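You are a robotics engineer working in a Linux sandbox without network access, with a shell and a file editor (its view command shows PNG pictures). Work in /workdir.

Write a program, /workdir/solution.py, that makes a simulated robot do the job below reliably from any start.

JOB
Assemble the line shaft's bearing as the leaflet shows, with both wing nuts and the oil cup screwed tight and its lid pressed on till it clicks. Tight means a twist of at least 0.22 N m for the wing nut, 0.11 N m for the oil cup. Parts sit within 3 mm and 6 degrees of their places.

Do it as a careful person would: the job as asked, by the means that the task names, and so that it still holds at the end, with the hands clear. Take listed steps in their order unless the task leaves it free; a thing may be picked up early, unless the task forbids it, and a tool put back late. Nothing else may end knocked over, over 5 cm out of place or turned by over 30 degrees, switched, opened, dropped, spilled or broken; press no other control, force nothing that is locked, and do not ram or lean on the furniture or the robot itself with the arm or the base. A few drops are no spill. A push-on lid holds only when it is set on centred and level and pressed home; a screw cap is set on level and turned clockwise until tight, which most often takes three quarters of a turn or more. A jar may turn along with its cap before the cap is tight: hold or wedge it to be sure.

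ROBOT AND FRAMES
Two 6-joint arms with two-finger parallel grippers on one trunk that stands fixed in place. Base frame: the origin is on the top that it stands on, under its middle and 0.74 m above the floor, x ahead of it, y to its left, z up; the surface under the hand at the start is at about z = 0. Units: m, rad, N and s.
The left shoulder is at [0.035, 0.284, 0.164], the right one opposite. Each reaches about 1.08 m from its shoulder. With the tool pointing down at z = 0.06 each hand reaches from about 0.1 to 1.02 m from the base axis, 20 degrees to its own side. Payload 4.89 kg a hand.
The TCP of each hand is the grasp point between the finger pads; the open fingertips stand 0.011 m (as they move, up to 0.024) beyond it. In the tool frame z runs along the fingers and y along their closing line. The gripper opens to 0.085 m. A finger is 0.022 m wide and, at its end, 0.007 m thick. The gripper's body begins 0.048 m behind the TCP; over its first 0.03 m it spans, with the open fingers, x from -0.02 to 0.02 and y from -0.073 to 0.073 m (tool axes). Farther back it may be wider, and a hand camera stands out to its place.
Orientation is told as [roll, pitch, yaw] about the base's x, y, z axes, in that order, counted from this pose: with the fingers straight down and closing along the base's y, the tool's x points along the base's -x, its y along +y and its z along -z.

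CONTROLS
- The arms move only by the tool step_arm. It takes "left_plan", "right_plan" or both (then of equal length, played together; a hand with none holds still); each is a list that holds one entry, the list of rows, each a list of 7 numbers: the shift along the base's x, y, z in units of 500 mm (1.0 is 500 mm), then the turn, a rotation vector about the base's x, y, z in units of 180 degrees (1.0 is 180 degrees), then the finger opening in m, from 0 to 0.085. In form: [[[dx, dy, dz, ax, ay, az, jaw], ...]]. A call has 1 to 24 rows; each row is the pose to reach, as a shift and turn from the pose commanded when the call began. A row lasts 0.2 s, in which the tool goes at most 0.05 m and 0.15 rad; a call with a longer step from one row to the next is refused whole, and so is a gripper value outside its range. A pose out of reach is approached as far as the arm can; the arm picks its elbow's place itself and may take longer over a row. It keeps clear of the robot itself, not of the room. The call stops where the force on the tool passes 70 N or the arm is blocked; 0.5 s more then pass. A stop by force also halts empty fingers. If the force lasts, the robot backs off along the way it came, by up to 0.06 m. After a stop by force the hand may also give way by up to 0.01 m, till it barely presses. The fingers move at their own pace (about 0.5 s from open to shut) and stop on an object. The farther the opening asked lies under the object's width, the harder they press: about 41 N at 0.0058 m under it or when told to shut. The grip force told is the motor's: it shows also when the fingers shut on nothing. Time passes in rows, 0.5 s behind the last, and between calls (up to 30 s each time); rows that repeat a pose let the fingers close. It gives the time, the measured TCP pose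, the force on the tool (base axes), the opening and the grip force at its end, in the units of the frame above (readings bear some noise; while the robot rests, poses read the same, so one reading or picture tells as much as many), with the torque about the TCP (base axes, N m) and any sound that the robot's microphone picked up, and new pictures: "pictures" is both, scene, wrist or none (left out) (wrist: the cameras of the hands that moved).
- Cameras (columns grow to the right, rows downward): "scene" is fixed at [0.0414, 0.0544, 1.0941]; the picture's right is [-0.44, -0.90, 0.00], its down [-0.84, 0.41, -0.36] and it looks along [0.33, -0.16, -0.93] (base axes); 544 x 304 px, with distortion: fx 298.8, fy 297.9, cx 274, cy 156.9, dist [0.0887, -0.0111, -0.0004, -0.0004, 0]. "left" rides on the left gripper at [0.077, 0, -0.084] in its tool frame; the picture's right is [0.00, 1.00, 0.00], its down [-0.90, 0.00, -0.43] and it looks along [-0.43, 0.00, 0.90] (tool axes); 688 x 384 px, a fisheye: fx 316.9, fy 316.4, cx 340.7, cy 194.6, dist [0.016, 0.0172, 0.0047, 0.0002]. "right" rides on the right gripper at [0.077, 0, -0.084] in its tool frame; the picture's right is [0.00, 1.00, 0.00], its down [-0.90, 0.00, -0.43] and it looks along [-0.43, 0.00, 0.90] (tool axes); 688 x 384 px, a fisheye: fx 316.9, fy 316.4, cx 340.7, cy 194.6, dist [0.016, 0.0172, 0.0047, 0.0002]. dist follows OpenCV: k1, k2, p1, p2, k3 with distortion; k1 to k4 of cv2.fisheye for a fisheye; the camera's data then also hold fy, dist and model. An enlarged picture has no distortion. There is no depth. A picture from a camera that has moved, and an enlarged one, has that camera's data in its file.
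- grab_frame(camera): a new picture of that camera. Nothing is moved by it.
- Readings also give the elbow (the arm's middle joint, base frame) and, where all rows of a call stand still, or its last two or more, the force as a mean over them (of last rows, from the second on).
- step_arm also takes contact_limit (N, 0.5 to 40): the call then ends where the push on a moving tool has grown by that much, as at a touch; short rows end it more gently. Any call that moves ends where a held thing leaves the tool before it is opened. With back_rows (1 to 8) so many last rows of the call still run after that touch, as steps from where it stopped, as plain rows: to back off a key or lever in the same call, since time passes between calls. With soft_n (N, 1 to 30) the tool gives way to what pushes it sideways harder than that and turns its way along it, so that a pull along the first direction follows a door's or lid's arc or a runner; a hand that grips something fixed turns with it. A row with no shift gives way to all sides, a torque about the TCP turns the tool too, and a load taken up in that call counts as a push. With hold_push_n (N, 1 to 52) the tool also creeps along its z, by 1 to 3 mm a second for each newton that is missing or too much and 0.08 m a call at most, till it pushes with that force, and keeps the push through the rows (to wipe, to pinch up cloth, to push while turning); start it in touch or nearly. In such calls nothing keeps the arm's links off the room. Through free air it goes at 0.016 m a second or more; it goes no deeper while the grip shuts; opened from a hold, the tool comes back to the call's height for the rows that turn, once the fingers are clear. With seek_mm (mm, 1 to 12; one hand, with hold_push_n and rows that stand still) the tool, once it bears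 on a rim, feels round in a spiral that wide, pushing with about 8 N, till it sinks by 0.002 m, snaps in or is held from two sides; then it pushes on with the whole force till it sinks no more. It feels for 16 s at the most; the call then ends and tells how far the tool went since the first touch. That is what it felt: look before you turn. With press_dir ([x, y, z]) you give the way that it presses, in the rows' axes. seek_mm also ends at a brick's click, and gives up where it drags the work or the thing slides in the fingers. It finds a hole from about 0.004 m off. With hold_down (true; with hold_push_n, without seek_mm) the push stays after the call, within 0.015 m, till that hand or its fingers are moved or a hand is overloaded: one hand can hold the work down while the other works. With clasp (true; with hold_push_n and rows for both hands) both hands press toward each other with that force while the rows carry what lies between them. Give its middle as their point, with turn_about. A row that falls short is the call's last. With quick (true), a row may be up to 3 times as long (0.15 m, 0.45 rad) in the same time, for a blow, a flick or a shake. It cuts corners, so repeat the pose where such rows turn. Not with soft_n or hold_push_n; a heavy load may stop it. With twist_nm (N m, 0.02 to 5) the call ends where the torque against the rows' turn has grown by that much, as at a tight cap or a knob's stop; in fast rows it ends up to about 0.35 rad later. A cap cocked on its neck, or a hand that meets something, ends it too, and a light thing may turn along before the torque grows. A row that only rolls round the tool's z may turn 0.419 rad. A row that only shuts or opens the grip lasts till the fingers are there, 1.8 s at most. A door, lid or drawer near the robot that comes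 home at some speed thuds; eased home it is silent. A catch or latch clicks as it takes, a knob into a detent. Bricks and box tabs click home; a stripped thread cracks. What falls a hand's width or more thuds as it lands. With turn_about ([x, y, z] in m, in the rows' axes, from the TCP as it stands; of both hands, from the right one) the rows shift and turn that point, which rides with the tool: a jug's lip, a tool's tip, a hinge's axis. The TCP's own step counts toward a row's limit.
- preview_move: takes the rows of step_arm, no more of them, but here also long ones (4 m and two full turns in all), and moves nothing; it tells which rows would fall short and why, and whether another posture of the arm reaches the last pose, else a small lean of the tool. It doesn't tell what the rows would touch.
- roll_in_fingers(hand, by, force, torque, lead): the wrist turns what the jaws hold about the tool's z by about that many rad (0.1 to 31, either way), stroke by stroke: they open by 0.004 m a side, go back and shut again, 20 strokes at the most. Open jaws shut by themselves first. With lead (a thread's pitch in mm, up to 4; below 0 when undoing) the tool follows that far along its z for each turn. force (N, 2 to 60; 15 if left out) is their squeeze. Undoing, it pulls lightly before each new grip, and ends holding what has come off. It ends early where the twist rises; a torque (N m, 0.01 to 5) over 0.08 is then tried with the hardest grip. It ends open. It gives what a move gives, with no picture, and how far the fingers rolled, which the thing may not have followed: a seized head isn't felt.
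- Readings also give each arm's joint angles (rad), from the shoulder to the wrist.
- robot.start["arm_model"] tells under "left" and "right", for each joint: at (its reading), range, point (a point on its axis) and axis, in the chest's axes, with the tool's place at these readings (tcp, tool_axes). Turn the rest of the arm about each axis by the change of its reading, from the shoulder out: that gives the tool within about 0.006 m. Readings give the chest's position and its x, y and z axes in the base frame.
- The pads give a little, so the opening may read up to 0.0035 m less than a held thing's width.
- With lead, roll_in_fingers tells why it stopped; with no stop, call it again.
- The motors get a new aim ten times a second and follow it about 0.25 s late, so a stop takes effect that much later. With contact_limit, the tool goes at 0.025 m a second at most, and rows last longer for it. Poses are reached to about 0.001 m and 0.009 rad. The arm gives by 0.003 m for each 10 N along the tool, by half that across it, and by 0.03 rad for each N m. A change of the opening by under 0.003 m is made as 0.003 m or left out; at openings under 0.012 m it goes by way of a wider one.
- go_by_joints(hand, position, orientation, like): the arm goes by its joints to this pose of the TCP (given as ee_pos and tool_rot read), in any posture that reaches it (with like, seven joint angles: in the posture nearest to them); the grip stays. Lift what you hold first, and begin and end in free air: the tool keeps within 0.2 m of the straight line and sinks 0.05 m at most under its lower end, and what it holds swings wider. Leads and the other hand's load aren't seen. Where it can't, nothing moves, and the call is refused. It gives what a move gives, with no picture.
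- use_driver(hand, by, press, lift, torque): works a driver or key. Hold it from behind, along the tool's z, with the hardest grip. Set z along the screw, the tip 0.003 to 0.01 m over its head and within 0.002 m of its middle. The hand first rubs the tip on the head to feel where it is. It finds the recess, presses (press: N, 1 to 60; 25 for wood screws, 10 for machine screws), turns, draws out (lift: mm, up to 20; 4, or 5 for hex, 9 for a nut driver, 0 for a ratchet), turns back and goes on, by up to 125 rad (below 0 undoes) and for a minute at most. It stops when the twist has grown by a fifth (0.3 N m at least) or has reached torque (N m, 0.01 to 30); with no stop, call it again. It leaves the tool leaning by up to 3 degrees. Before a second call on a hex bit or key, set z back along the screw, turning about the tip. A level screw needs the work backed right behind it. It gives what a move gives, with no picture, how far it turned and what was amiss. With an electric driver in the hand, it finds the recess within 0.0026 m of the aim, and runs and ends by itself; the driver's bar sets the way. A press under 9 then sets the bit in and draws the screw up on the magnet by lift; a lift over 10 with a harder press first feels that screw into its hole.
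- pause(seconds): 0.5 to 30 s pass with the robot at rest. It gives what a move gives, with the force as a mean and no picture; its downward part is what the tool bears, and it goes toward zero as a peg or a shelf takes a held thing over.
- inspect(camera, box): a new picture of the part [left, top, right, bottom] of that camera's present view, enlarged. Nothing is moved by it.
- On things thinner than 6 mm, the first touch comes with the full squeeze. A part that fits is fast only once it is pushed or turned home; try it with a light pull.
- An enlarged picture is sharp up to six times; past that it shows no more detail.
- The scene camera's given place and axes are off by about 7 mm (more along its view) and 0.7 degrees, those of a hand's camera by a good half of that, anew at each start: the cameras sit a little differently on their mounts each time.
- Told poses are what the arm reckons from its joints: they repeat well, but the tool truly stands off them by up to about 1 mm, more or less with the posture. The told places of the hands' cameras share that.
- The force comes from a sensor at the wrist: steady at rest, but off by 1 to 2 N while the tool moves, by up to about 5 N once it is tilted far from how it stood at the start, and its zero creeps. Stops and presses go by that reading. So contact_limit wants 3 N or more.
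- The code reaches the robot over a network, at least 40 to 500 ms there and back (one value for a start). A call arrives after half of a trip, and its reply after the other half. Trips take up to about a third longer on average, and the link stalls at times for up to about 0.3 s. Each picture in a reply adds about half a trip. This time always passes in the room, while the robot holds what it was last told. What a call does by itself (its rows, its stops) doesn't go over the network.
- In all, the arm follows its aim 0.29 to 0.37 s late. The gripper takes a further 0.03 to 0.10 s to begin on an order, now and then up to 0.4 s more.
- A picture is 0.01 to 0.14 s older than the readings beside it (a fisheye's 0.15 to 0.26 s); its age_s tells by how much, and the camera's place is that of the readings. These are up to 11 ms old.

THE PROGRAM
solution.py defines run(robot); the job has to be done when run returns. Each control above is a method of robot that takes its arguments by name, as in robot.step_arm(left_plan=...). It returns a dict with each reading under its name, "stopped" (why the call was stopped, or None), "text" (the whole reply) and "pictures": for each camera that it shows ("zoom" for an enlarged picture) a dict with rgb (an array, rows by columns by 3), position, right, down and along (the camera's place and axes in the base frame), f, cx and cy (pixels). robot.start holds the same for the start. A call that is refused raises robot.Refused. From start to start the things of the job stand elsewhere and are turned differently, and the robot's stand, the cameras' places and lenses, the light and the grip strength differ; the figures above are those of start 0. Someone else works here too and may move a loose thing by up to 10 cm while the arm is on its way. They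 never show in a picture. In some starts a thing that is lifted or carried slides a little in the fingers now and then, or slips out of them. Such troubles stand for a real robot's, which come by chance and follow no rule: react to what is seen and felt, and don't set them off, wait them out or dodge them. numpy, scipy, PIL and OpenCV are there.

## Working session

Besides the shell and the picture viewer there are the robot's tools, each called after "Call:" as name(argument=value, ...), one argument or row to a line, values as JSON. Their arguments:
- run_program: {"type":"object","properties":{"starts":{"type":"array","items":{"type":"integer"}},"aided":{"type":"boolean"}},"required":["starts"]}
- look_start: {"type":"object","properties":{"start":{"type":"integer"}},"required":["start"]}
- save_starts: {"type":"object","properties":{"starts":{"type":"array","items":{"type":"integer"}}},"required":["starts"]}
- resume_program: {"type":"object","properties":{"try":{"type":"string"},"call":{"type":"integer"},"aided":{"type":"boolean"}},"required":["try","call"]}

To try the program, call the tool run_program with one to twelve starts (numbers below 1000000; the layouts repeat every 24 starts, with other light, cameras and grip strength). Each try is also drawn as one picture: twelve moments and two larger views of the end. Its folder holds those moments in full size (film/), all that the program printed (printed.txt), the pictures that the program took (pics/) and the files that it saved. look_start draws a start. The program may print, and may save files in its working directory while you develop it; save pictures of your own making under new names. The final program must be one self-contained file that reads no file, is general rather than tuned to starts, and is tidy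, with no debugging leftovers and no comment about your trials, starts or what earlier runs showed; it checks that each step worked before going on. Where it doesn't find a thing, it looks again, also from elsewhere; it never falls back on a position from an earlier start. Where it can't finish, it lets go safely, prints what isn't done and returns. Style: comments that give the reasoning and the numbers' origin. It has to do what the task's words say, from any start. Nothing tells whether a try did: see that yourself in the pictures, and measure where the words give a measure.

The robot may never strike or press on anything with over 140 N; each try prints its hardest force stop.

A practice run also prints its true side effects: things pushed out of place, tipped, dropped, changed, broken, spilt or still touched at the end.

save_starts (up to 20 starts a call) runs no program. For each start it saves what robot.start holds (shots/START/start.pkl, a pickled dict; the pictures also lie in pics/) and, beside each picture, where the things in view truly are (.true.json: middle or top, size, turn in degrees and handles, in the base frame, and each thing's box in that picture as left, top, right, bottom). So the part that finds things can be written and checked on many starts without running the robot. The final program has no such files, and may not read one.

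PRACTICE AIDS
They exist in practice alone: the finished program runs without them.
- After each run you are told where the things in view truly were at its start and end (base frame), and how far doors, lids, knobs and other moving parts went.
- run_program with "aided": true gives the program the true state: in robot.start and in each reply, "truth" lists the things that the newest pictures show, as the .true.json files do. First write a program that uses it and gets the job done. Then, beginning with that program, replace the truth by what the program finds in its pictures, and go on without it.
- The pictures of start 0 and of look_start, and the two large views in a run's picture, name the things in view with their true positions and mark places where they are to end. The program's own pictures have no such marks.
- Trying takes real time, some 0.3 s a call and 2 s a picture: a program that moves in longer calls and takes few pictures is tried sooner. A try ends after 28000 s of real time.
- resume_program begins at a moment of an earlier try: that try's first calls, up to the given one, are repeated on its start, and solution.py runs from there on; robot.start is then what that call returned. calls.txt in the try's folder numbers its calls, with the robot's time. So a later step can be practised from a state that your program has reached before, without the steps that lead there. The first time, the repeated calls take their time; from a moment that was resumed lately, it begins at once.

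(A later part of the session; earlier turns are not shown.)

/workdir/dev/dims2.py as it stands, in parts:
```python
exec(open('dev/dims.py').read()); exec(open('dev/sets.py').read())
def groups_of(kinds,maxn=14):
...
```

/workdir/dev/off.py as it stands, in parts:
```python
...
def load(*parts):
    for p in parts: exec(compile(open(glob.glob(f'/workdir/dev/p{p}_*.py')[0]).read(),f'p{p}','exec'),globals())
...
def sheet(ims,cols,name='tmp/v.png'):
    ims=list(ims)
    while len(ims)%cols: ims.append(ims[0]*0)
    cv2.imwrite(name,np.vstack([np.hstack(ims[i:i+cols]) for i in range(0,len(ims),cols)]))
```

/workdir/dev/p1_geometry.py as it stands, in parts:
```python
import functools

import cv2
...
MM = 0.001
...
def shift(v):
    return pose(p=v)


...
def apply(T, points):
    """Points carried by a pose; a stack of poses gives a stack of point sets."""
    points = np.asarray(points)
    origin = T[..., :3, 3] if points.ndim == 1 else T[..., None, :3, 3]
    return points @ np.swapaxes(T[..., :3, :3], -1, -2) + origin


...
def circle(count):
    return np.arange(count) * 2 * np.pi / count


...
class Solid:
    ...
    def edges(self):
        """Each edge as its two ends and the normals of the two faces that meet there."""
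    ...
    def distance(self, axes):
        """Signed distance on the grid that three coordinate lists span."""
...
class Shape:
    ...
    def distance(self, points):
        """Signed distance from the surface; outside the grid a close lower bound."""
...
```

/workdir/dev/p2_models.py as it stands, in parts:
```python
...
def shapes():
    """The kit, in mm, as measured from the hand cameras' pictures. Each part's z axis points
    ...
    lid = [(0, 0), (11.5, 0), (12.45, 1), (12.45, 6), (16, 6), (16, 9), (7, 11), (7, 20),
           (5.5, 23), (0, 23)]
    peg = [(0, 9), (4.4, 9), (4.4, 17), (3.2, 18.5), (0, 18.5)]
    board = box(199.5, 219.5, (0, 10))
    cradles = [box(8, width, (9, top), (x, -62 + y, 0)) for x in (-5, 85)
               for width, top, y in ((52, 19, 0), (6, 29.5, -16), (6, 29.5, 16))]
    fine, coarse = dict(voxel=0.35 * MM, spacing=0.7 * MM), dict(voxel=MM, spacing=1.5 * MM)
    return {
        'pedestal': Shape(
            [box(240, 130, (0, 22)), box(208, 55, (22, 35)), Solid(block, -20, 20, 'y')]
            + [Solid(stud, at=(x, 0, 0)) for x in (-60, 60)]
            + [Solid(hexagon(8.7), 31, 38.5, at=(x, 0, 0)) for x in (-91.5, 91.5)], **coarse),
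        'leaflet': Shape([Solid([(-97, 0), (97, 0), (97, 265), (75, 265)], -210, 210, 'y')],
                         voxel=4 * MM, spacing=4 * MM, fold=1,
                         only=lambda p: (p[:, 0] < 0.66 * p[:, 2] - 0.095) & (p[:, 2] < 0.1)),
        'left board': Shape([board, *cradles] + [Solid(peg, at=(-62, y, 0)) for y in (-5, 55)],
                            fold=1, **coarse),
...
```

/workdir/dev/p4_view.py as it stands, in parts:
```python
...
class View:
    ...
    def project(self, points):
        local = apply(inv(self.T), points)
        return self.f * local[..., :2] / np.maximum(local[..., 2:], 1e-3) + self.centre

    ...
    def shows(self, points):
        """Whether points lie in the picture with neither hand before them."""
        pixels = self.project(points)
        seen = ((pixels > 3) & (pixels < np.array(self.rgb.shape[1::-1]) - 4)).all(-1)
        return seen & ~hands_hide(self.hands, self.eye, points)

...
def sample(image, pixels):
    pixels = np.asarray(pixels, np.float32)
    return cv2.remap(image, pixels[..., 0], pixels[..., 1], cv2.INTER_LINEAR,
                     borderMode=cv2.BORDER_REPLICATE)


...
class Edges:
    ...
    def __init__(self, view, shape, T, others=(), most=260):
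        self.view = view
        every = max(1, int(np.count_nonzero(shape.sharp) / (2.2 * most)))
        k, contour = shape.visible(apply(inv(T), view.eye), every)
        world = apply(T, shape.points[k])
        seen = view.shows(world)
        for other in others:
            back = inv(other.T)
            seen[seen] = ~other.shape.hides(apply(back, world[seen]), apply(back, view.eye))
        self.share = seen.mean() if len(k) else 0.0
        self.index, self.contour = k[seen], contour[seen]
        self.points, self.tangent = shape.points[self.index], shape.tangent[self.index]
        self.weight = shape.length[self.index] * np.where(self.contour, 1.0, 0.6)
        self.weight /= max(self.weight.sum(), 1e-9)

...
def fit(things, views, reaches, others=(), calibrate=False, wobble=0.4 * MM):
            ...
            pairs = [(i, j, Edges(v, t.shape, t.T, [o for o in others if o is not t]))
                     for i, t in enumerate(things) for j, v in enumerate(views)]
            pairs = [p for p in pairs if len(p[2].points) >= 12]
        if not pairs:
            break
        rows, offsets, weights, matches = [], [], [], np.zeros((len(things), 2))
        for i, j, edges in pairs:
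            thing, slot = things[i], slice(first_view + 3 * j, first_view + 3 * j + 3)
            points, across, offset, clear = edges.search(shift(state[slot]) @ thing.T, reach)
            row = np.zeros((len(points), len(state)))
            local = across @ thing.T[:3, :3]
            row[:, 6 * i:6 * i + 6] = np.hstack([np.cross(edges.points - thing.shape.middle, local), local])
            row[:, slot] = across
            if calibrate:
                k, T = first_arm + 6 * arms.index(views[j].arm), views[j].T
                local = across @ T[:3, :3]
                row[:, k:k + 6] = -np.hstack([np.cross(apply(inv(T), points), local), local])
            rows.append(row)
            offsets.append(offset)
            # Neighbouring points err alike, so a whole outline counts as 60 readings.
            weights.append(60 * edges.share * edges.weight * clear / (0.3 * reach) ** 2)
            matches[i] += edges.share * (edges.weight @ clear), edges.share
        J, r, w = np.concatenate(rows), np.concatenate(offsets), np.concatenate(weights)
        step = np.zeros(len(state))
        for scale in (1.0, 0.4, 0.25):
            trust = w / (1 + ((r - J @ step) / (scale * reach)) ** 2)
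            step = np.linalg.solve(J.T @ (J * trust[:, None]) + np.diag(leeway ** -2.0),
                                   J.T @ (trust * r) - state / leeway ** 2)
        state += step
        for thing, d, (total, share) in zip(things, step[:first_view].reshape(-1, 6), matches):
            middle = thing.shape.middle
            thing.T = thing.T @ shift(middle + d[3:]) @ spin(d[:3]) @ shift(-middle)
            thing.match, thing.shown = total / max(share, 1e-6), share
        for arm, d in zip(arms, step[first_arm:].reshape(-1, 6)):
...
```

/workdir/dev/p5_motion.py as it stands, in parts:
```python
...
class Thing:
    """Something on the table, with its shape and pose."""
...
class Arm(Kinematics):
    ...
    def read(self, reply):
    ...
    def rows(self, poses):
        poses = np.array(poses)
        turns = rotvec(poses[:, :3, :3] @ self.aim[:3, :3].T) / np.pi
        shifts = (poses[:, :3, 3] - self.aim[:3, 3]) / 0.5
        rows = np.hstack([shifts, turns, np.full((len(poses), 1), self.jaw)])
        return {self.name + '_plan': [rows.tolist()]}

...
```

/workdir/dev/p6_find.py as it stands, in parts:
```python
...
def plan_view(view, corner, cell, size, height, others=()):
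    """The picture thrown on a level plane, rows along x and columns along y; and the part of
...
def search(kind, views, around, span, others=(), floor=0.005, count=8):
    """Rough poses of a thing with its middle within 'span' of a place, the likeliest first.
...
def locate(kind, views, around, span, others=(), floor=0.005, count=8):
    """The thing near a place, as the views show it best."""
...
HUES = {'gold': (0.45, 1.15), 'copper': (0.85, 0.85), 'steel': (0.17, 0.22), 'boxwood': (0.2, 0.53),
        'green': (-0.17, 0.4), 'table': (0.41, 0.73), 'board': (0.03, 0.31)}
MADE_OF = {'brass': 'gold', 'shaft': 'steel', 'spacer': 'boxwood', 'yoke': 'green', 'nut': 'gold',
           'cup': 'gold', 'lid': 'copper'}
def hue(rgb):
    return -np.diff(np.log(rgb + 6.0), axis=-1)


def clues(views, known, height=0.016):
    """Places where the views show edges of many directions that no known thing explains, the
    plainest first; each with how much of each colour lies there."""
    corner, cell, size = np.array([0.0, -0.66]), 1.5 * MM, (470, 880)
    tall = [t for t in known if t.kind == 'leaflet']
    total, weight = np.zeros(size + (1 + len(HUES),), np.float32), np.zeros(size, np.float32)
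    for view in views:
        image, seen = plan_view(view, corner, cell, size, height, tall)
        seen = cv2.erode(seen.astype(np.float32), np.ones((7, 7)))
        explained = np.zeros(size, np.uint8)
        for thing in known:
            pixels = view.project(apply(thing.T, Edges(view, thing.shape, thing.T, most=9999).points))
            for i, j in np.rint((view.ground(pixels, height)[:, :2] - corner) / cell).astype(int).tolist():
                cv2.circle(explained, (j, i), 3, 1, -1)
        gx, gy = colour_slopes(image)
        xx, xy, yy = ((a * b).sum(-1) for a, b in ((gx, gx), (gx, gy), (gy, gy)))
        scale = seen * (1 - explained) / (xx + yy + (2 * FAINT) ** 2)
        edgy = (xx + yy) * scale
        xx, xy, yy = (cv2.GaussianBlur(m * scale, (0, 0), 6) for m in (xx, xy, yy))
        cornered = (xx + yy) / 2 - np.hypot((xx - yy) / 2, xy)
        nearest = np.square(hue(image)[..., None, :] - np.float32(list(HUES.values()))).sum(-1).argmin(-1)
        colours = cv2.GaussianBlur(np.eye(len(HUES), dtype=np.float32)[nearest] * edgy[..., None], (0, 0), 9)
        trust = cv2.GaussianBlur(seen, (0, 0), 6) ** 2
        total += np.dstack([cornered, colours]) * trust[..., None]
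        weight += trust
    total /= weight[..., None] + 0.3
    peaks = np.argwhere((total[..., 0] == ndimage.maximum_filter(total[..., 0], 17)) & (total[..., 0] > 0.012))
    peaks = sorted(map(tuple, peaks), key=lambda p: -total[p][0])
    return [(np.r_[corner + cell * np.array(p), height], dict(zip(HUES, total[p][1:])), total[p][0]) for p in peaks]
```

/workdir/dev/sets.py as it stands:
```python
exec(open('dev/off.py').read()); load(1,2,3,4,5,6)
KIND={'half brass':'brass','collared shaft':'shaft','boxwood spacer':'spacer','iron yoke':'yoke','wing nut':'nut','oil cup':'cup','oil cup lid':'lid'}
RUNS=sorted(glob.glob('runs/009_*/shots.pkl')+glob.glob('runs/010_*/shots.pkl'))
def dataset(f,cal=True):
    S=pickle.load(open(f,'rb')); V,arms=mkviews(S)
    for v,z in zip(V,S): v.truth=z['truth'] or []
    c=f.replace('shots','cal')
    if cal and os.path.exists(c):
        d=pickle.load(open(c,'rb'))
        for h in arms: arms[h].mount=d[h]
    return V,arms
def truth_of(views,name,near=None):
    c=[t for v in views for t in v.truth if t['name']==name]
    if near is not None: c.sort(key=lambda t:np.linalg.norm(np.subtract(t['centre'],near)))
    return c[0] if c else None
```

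```bash
cd /workdir && cat > tmp/a.py <<'E'
exec(open('dev/sets.py').read())
ims=[]
for f in [RUNS[i] for i in (0,1,5,4)]:
    V,arms=dataset(f); W=[v for v in V if v.tag=='wide']; c=f.replace('shots','cal'); d=pickle.load(open(c,'rb')); ped=Thing('pedestal',d['ped']); known=[ped]+[Thing(k,T) for k,T in d['big'].items()]
    corner, cell, size = np.array([0.0, -0.66]), 1.5 * MM, (470, 880); tot=0; w=0
    for v in W:
        im,seen=plan_view(v,corner,cell,size,0.016,[known[1]]); k=seen*1.; tot=tot+im*k[...,None]; w=w+k
    im=np.uint8(tot/(w[...,None]+1e-6))[:,:,::-1].copy()
    for p,h,s in clues(W,known):
        if s>0.08: i,j=((p[:2]-corner)/cell).astype(int); cv2.circle(im,(int(j),int(i)),int(s*50),(255,0,0),1)
    ims.append(im[::-1,::-1])
sheet(ims,2)
E
time python tmp/a.py
```

```text
real	0m18.411s
user	0m17.721s
sys	0m1.021s
```

View /workdir/tmp/v.png

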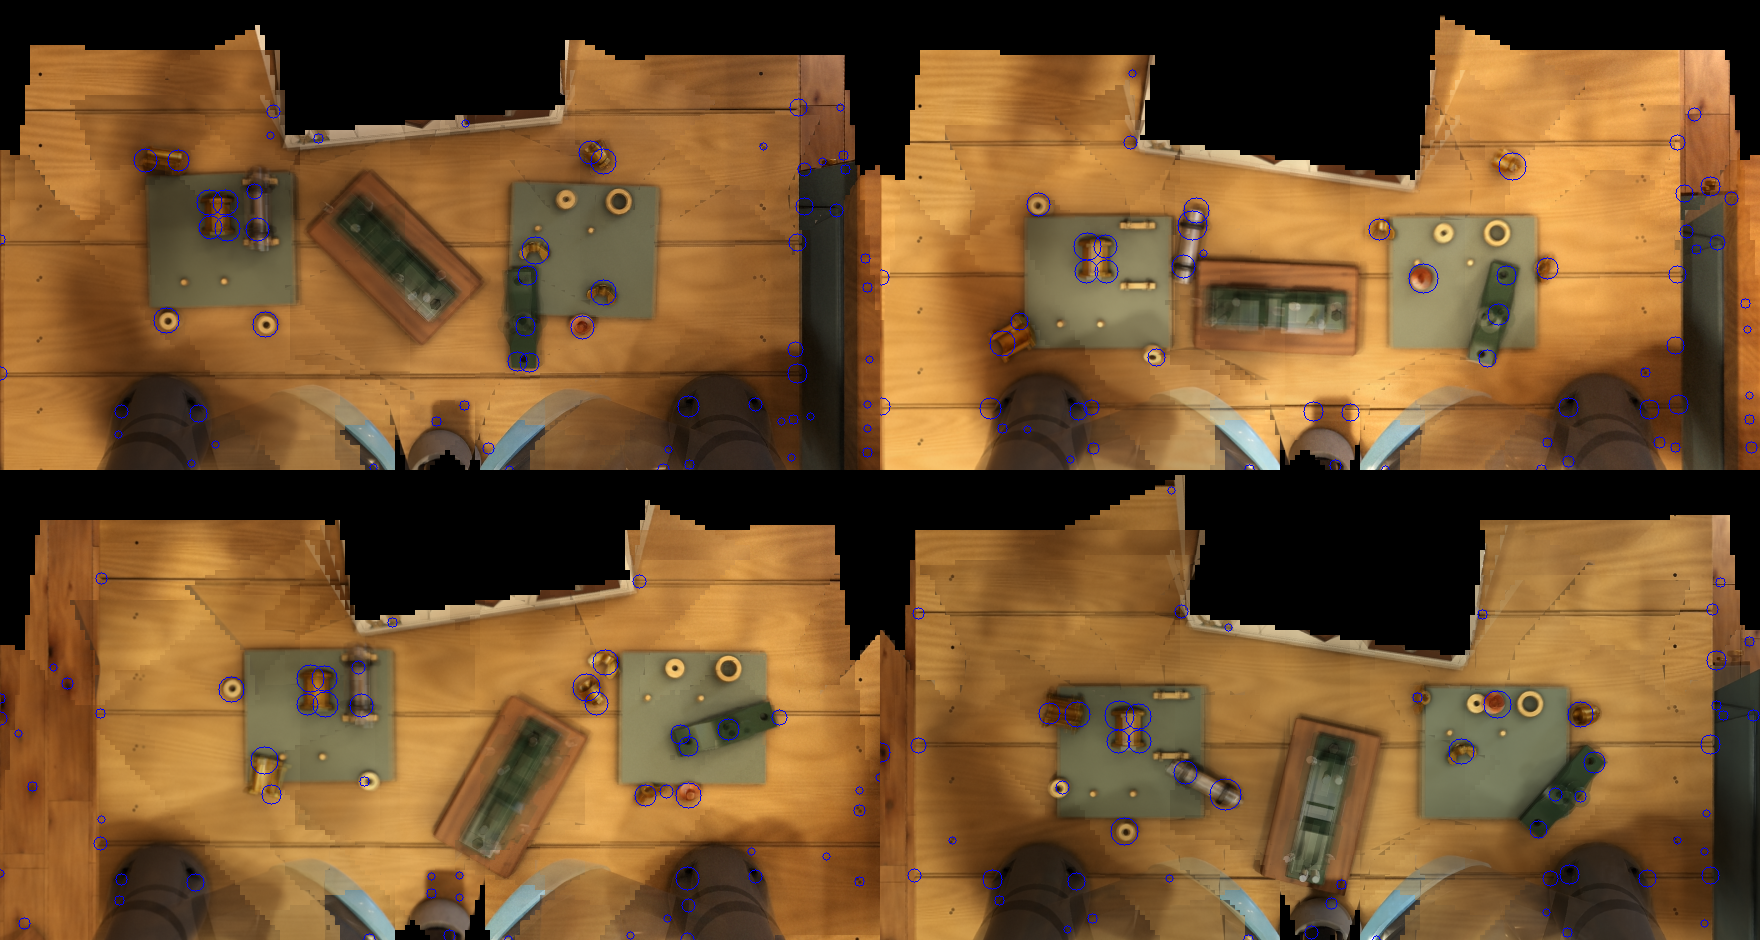

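```bash
cd /workdir && python - <<'E'
s=open('/workdir/dev/p6_find.py').read()
s=s.replace("(total[..., 0] > 0.012))","(total[..., 0] > 0.06))")
s=s[:s.index("    peaks = sorted(map")]
s+='''    return [(np.r_[corner + cell * p, height], dict(zip(HUES, total[(*p,)][0] * total[(*p,)][1:])))
            for p in peaks]


def colour_fits(thing, views):
    """How well the colour within the thing's outline suits what it is made of, 0 to 1."""
    shape = thing.shape
    inner = shape.low + np.random.default_rng(0).random((1500, 3)) * (shape.high - shape.low)
    inner = apply(thing.T, inner[shape.distance(inner) < -MM])
    hues = [hue(sample(v.rgb, v.project(inner)[None])[0])[v.shows(inner)] for v in views]
    if not sum(map(len, hues)):
        return 0.0
    off = np.median(np.concatenate(hues), 0) - HUES[MADE_OF[thing.kind]]
    return np.exp(-np.sum(np.square(off / (0.4, 0.6))))


def nearest_views(views, point, count):
    showing = [v for v in views if v.shows(point + 0.012 * np.array([X, -X, Y, -Y])).mean() > 0.7]
    return sorted(showing, key=lambda v: np.linalg.norm(v.eye - point) ** 2 / (v.eye - point)[2])[:count]


def identify(views, known, wanted, places):
    """The wanted kinds of part among the clues. Clues of a fitting colour are tried first."""
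    tries = sorted(((amounts[colour], colour, tuple(place)) for place, amounts in places
                    for colour in {MADE_OF[kind] for kind in wanted}), reverse=True)
    found, chosen, tried = [], [], collections.Counter()
    for _, colour, place in tries:
        place, sure = np.array(place), [t for t in chosen if t.merit > SURE]
        missing = collections.Counter(wanted) - collections.Counter(t.kind for t in sure)
        kinds = [kind for kind in missing if MADE_OF[kind] == colour]
        near = nearest_views(views, place, 3)
        if (not kinds or len(near) < 2 or tried[colour] > 6 + 2 * len(kinds)
                or any(np.linalg.norm(t.middle - place) < t.shape.radius
                       and t.distance(place + np.outer([-0.008, 0, 0.008], Z)).min() < 0.007 for t in sure)):
            continue
        tried[colour] += 1
        for kind in [kind for kind in set(wanted) if MADE_OF[kind] == colour]:
            thing = locate(kind, near, place, 0.005 + 0.65 * shapes()[kind].radius, known, count=4)
            thing.merit = thing.match * colour_fits(thing, near) ** 0.5
            found.append(thing)
        chosen = []
        for thing in sorted(found, key=lambda t: (0.3 - t.merit) * t.shape.radius ** 0.5):
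            if (thing.merit > DOUBTFUL and [t.kind for t in chosen].count(thing.kind) < wanted.count(thing.kind)
                    and not any(overlap(thing, t) for t in chosen + known)):
                chosen.append(thing)
    identify.found=found
    return chosen


def overlap(a, b):
    return min(a.distance(apply(b.T, b.shape.skin)).min(), b.distance(apply(a.T, a.shape.skin)).min()) < -0.004 or (
        np.linalg.norm(a.middle - b.middle) < 0.012)


SURE, DOUBTFUL = 0.55, 0.35
'''
open('/workdir/dev/p6_find.py','w').write(s)
s=open('/workdir/dev/p1_geometry.py').read()
s=s.replace("import functools\n","import collections\nimport functools\n")
open('/workdir/dev/p1_geometry.py','w').write(s)
E
cat > tmp/a.py <<'E'
exec(open('dev/sets.py').read())
for f in RUNS[int(sys.argv[1])::2]:
    V,arms=dataset(f); W=[v for v in V if v.tag=='wide']; c=f.replace('shots','cal'); d=pickle.load(open(c,'rb')); ped=Thing('pedestal',d['ped']); known=[ped]+[Thing(k,T) for k,T in d['big'].items()]
    t0=time.time(); C=[c for c in clues(W,known) if min(np.hypot(c[0][0]-0.06,abs(c[0][1])-0.42)-0.085,np.hypot(*c[0][:2])-0.11)>0]
    F=identify(W,known,['brass','brass','shaft','spacer','spacer','yoke','nut','nut','cup','lid'],C)
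    tr=[(KIND[t['name']],np.array(t['centre'])) for v in W for t in v.truth if t['name'] in KIND]
    err=lambda t:min(np.linalg.norm(p-t.middle) for k,p in tr if k==t.kind)*1000
    print(f[9:-10],round(time.time()-t0,1),len(identify.found),len(F),' '.join(f'{t.kind}:{t.merit:.2f}/{err(t):.0f}' for t in F))
    print('      false',' '.join(f'{t.kind}:{t.merit:.2f}/{err(t):.0f}' for t in identify.found if err(t)>6 and t.merit>0.35))
E
(OMP_NUM_THREADS=1 python tmp/a.py 0 > tmp/o0 2>&1 & OMP_NUM_THREADS=1 python tmp/a.py 1 > tmp/o1 2>&1; wait); cat tmp/o0 tmp/o1
```

```text
start108 71.4 67 8 yoke:0.55/2 nut:0.51/0 lid:0.55/0 nut:0.50/1 spacer:0.55/2 cup:0.46/2 brass:0.41/2 spacer:0.47/2
      false 
start101 73.6 53 10 yoke:0.59/2 lid:0.59/1 spacer:0.58/3 spacer:0.58/4 brass:0.43/3 cup:0.47/1 nut:0.46/1 nut:0.42/1 brass:0.37/1 shaft:0.36/1
      false 
start106 97.1 67 9 yoke:0.54/3 lid:0.59/2 spacer:0.58/1 shaft:0.42/2 brass:0.43/2 spacer:0.49/1 nut:0.44/3 nut:0.44/2 cup:0.40/3
      false shaft:0.35/268 yoke:0.64/367
start110 85.6 55 9 yoke:0.56/4 lid:0.59/3 spacer:0.57/2 spacer:0.56/2 brass:0.39/1 nut:0.42/2 nut:0.41/5 cup:0.40/4 brass:0.37/2
      false shaft:0.37/434
start117 89.5 67 8 yoke:0.52/2 brass:0.48/2 lid:0.56/2 shaft:0.42/1 spacer:0.55/2 brass:0.43/1 nut:0.40/1 nut:0.39/2
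      false yoke:0.43/169
start97 82.1 75 4 yoke:0.50/4 spacer:0.52/2 spacer:0.50/2 brass:0.41/2
      false yoke:0.37/279 yoke:0.58/248
start109 75.9 75 7 yoke:0.50/3 spacer:0.51/2 lid:0.47/2 spacer:0.42/1 brass:0.37/3 nut:0.37/2 nut:0.36/1
      false spacer:0.37/816
start103 80.9 59 9 yoke:0.56/3 lid:0.56/2 spacer:0.56/1 brass:0.45/2 shaft:0.42/2 spacer:0.49/1 brass:0.40/1 nut:0.39/1 nut:0.37/2
      false cup:0.37/458 cup:0.37/458
start107 99.5 75 6 yoke:0.51/2 lid:0.46/1 nut:0.42/1 spacer:0.44/2 cup:0.37/2 nut:0.35/2
      false 
start113 94.4 67 9 yoke:0.56/3 brass:0.47/2 spacer:0.56/4 lid:0.52/4 shaft:0.41/2 brass:0.41/3 nut:0.43/3 spacer:0.47/4 cup:0.39/3
      false 
start118 88.1 75 7 yoke:0.52/3 lid:0.53/2 shaft:0.41/2 spacer:0.51/1 brass:0.41/3 cup:0.42/3 nut:0.39/2
      false shaft:0.36/294 shaft:0.43/302
start99 76.3 75 7 yoke:0.48/2 spacer:0.58/2 brass:0.46/1 spacer:0.52/3 lid:0.48/3 nut:0.42/2 brass:0.35/2
      false 
```

```bash
cd /workdir && python - <<'E'
s=open('/workdir/dev/p4_view.py').read()
s=s.replace('''        self.share = seen.mean() if len(k) else 0.0
''','''        self.share = seen.mean() if len(k) else 0.0
        self.pixel = np.linalg.norm(apply(T, shape.middle) - view.eye) / view.f  # its size there
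''')
s=s.replace('''            points, across, offset, clear = edges.search(shift(state[slot]) @ thing.T, reach)
''','''            wide = max(reach, 2 * edges.pixel)
            points, across, offset, clear = edges.search(shift(state[slot]) @ thing.T, wide)
''')
s=s.replace('''            rows.append(row)
            offsets.append(offset)
''','''            rows.append(row / wide)
            offsets.append(offset / wide)
''')
s=s.replace("clear / (0.3 * reach) ** 2)","clear / 0.3 ** 2)").replace("((r - J @ step) / (scale * reach)) ** 2","((r - J @ step) / scale) ** 2")
open('/workdir/dev/p4_view.py','w').write(s)
s=open('/workdir/dev/p6_find.py').read()
s=s.replace("SURE, DOUBTFUL = 0.55, 0.35","SURE, DOUBTFUL = 0.52, 0.38").replace("thing.merit = thing.match * colour_fits(thing, near) ** 0.5","thing.colour = colour_fits(thing, near)\n            thing.merit = thing.match * thing.colour ** 0.5")
open('/workdir/dev/p6_find.py','w').write(s)
E
sed -i 's/{t.merit:.2f}\//{t.match:.2f},{t.colour:.1f}\//g' tmp/a.py
(OMP_NUM_THREADS=1 python tmp/a.py 0 > tmp/o0 2>&1 & OMP_NUM_THREADS=1 python tmp/a.py 1 > tmp/o1 2>&1; wait); cat tmp/o0 tmp/o1
```

```text
start108 48.3 41 10 yoke:0.71,1.0/2 lid:0.73,1.0/0 spacer:0.77,1.0/2 nut:0.65,1.0/0 nut:0.65,1.0/1 spacer:0.70,1.0/1 brass:0.56,0.9/1 cup:0.60,1.0/1 shaft:0.48,0.9/1 brass:0.51,0.8/1
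      false nut:0.42,0.8/582 nut:0.38,0.9/175 nut:0.40,1.0/562 cup:0.41,0.9/647 spacer:0.42,0.7/154
start101 51.8 41 10 yoke:0.77,0.9/1 lid:0.75,1.0/1 spacer:0.78,1.0/4 spacer:0.80,0.9/3 brass:0.58,1.0/2 cup:0.61,1.0/1 shaft:0.52,0.9/1 nut:0.59,1.0/1 brass:0.50,1.0/1 nut:0.55,0.9/1
      false nut:0.38,1.0/771 spacer:0.37,0.9/251 nut:0.37,1.0/769 cup:0.38,1.0/530 nut:0.42,1.0/781 cup:0.39,1.0/544 nut:0.46,0.7/959
start106 45.2 33 10 yoke:0.71,1.0/3 lid:0.78,1.0/2 spacer:0.79,1.0/1 shaft:0.54,1.0/2 brass:0.58,1.0/2 nut:0.64,1.0/2 nut:0.64,0.9/3 spacer:0.72,0.9/1 cup:0.62,0.9/2 brass:0.54,0.9/2
      false nut:0.39,0.8/522 nut:0.38,1.0/550
start110 32.6 31 10 yoke:0.70,1.0/4 lid:0.76,1.0/3 spacer:0.78,1.0/2 brass:0.58,1.0/1 spacer:0.71,1.0/2 brass:0.54,1.0/1 shaft:0.49,1.0/7 nut:0.58,1.0/2 nut:0.58,1.0/5 cup:0.56,1.0/5
      false shaft:0.49,1.0/7 shaft:0.49,1.0/7 nut:0.42,1.0/233 nut:0.41,1.0/558 shaft:0.40,1.0/541 shaft:0.56,0.9/435 shaft:0.47,1.0/291
start117 33.6 29 10 yoke:0.69,0.9/2 brass:0.63,1.0/2 shaft:0.58,0.9/1 lid:0.74,1.0/2 spacer:0.76,1.0/2 spacer:0.74,1.0/1 brass:0.56,1.0/1 nut:0.59,1.0/1 nut:0.58,0.9/2 cup:0.55,0.9/3
      false cup:0.38,0.9/604 nut:0.41,0.8/192 nut:0.37,0.9/183 spacer:0.52,1.0/787 spacer:0.44,1.0/810 cup:0.44,0.7/480
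start97 63.1 62 10 yoke:0.66,1.0/4 spacer:0.79,1.0/2 spacer:0.77,1.0/2 brass:0.58,1.0/2 shaft:0.51,1.0/2 brass:0.52,1.0/4 nut:0.49,1.0/3 cup:0.53,0.7/2 nut:0.45,0.9/1 lid:0.51,0.8/2
      false nut:0.42,1.0/429 cup:0.40,0.9/653 cup:0.40,1.0/605 nut:0.41,0.8/363 spacer:0.42,0.8/91 spacer:0.40,0.9/73 shaft:0.40,1.0/155 shaft:0.37,1.0/153 brass:0.49,0.7/196
start109 66.6 55 10 yoke:0.67,0.9/3 lid:0.69,1.0/2 brass:0.57,0.9/3 spacer:0.72,1.0/2 shaft:0.49,1.0/3 spacer:0.70,0.9/1 nut:0.53,1.0/2 cup:0.51,1.0/2 nut:0.52,0.9/1 brass:0.56,0.6/0
      false cup:0.41,0.8/463
start103 48.1 33 10 yoke:0.71,1.0/2 brass:0.62,1.0/1 shaft:0.56,1.0/2 lid:0.75,1.0/1 spacer:0.79,1.0/1 brass:0.55,1.0/1 spacer:0.67,1.0/1 nut:0.57,1.0/2 nut:0.54,1.0/1 cup:0.49,1.0/2
      false cup:0.46,1.0/458 nut:0.45,1.0/528 shaft:0.40,0.9/8 nut:0.37,1.0/81 cup:0.52,0.5/817
start107 58.6 51 10 yoke:0.66,1.0/2 spacer:0.73,0.9/2 spacer:0.69,1.0/2 lid:0.65,1.0/1 brass:0.52,1.0/2 nut:0.57,1.0/1 cup:0.56,0.9/2 shaft:0.45,1.0/1 nut:0.56,0.8/1 brass:0.43,0.9/3
      false nut:0.45,0.8/533 spacer:0.42,0.9/127 spacer:0.46,0.6/129 spacer:0.44,0.8/158 brass:0.39,0.8/847 brass:0.40,0.8/277
start113 34.5 22 10 yoke:0.73,1.0/3 brass:0.63,1.0/2 lid:0.74,1.0/4 spacer:0.78,0.9/4 shaft:0.53,1.0/2 brass:0.54,1.0/3 nut:0.62,0.9/3 spacer:0.65,1.0/4 cup:0.54,1.0/3 nut:0.54,1.0/3
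      false cup:0.40,0.8/747 nut:0.45,1.0/564 nut:0.41,0.9/176 spacer:0.49,0.6/899
start118 40.0 32 10 yoke:0.70,1.0/3 shaft:0.57,1.0/3 brass:0.62,1.0/3 lid:0.74,1.0/2 spacer:0.76,1.0/1 spacer:0.72,1.0/1 cup:0.59,1.0/3 nut:0.58,0.9/2 brass:0.48,1.0/2 nut:0.53,1.0/2
      false cup:0.45,0.7/753 nut:0.41,1.0/696 nut:0.39,1.0/95 nut:0.39,1.0/580 nut:0.42,1.0/668
start99 64.1 54 10 yoke:0.64,1.0/2 brass:0.62,1.0/1 spacer:0.79,1.0/2 spacer:0.77,0.9/3 lid:0.68,1.0/3 nut:0.58,1.0/2 shaft:0.49,0.9/1 brass:0.50,1.0/2 nut:0.48,1.0/3 cup:0.46,1.0/4
      false spacer:0.48,0.9/213 spacer:0.43,0.8/202 cup:0.41,0.9/560 nut:0.41,0.9/383 cup:0.45,0.9/543 nut:0.45,1.0/356 nut:0.44,0.9/352 nut:0.38,1.0/379 cup:0.41,0.8/319 cup:0.43,0.8/318 shaft:0.41,1.0/222 shaft:0.38,0.9/547
```

```bash
cd /workdir
wc -l dev/p*.py && sed -n 95,200p dev/p6_find.py
```

```text
  297 dev/p1_geometry.py
   53 dev/p2_models.py
  157 dev/p3_arm.py
  182 dev/p4_view.py
  245 dev/p5_motion.py
  215 dev/p6_find.py
 1149 total
        # Of two equally clear outlines the longer one explains more.
        score = (sums / np.float32(255 * k.shape[1]) - UNSEEN) * np.float32(length ** 0.5)[:, None, None]
        for total, rise in zip(totals, rises):
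            i, j = spare + np.rint(slant * rise / cell).astype(int)
            total += score[:, i:i + 2 * inner + 1, j:j + 2 * inner + 1]
    flat = totals.transpose(1, 0, 2, 3).reshape(len(R), -1)
    order = np.argsort(-flat.max(1))[:400]
    rise, i, j = np.unravel_index(flat[order].argmax(1), totals[:, 0].shape)
    middles = middles[order] + np.c_[(i - inner) * cell, (j - inner) * cell, np.take(rises, rise)]
    poses, found = pose(R[order], middles) @ shift(-shape.middle), []
    while len(poses) and len(found) < count:
        found.append(poses[0])
        poses = poses[shape.apart(poses[0], poses) > 0.35 * shape.radius]
    return found


def locate(kind, views, around, span, others=(), floor=0.005, count=8):
    """The thing near a place, as the views show it best."""
    cell = max(shapes()[kind].radius / 24, 0.9 * MM)
    things = [Thing(kind, T) for T in search(kind, views, around, span, others, floor, count)]
    for thing in things:
        fit([thing], views, [3 * cell, 2.5 * cell, 2 * cell, 1.5 * cell, 1.5 * MM, 1.2 * MM], others)
    best = max(things, key=lambda t: t.match)
    fit([best], views, [1.2 * MM, 0.9 * MM, 0.9 * MM], others)
    return best


# Typical colours, as log(red / green) and log(green / blue).
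HUES = {'gold': (0.45, 1.15), 'copper': (0.85, 0.85), 'steel': (0.17, 0.22), 'boxwood': (0.2, 0.53),
        'green': (-0.17, 0.4), 'table': (0.41, 0.73), 'board': (0.03, 0.31)}
MADE_OF = {'brass': 'gold', 'shaft': 'steel', 'spacer': 'boxwood', 'yoke': 'green', 'nut': 'gold',
           'cup': 'gold', 'lid': 'copper'}


def hue(rgb):
    return -np.diff(np.log(rgb + 6.0), axis=-1)


def clues(views, known, height=0.016):
    """Places where the views show edges of many directions that no known thing explains, the
    plainest first; each with how much of each colour lies there."""
    corner, cell, size = np.array([0.0, -0.66]), 1.5 * MM, (470, 880)
    tall = [t for t in known if t.kind == 'leaflet']
    total, weight = np.zeros(size + (1 + len(HUES),), np.float32), np.zeros(size, np.float32)
    for view in views:
        image, seen = plan_view(view, corner, cell, size, height, tall)
        seen = cv2.erode(seen.astype(np.float32), np.ones((7, 7)))
        explained = np.zeros(size, np.uint8)
        for thing in known:
            pixels = view.project(apply(thing.T, Edges(view, thing.shape, thing.T, most=9999).points))
            for i, j in np.rint((view.ground(pixels, height)[:, :2] - corner) / cell).astype(int).tolist():
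                cv2.circle(explained, (j, i), 3, 1, -1)
        gx, gy = colour_slopes(image)
        xx, xy, yy = ((a * b).sum(-1) for a, b in ((gx, gx), (gx, gy), (gy, gy)))
        scale = seen * (1 - explained) / (xx + yy + (2 * FAINT) ** 2)
        edgy = (xx + yy) * scale
        xx, xy, yy = (cv2.GaussianBlur(m * scale, (0, 0), 6) for m in (xx, xy, yy))
        cornered = (xx + yy) / 2 - np.hypot((xx - yy) / 2, xy)
        nearest = np.square(hue(image)[..., None, :] - np.float32(list(HUES.values()))).sum(-1).argmin(-1)
        colours = cv2.GaussianBlur(np.eye(len(HUES), dtype=np.float32)[nearest] * edgy[..., None], (0, 0), 9)
        trust = cv2.GaussianBlur(seen, (0, 0), 6) ** 2
        total += np.dstack([cornered, colours]) * trust[..., None]
        weight += trust
    total /= weight[..., None] + 0.3
    peaks = np.argwhere((total[..., 0] == ndimage.maximum_filter(total[..., 0], 17)) & (total[..., 0] > 0.06))
    return [(np.r_[corner + cell * p, height], dict(zip(HUES, total[(*p,)][0] * total[(*p,)][1:])))
            for p in peaks]


def colour_fits(thing, views):
    """How well the colour within the thing's outline suits what it is made of, 0 to 1."""
    shape = thing.shape
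    inner = shape.low + np.random.default_rng(0).random((1500, 3)) * (shape.high - shape.low)
    inner = apply(thing.T, inner[shape.distance(inner) < -MM])
    hues = [hue(sample(v.rgb, v.project(inner)[None])[0])[v.shows(inner)] for v in views]
    if not sum(map(len, hues)):
        return 0.0
    off = np.median(np.concatenate(hues), 0) - HUES[MADE_OF[thing.kind]]
    return np.exp(-np.sum(np.square(off / (0.4, 0.6))))


def nearest_views(views, point, count):
    showing = [v for v in views if v.shows(point + 0.012 * np.array([X, -X, Y, -Y])).mean() > 0.7]
    return sorted(showing, key=lambda v: np.linalg.norm(v.eye - point) ** 2 / (v.eye - point)[2])[:count]


def identify(views, known, wanted, places):
    """The wanted kinds of part among the clues. Clues of a fitting colour are tried first."""
    tries = sorted(((amounts[colour], colour, tuple(place)) for place, amounts in places
                    for colour in {MADE_OF[kind] for kind in wanted}), reverse=True)
    found, chosen, tried = [], [], collections.Counter()
    for _, colour, place in tries:
        place, sure = np.array(place), [t for t in chosen if t.merit > SURE]
        missing = collections.Counter(wanted) - collections.Counter(t.kind for t in sure)
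        kinds = [kind for kind in missing if MADE_OF[kind] == colour]
        near = nearest_views(views, place, 3)
        if (not kinds or len(near) < 2 or tried[colour] > 6 + 2 * len(kinds)
                or any(np.linalg.norm(t.middle - place) < t.shape.radius
                       and t.distance(place + np.outer([-0.008, 0, 0.008], Z)).min() < 0.007 for t in sure)):
            continue
        tried[colour] += 1
        for kind in [kind for kind in set(wanted) if MADE_OF[kind] == colour]:
            thing = locate(kind, near, place, 0.005 + 0.65 * shapes()[kind].radius, known, count=4)
            thing.colour = colour_fits(thing, near)
            thing.merit = thing.match * thing.colour ** 0.5
            found.append(thing)
```

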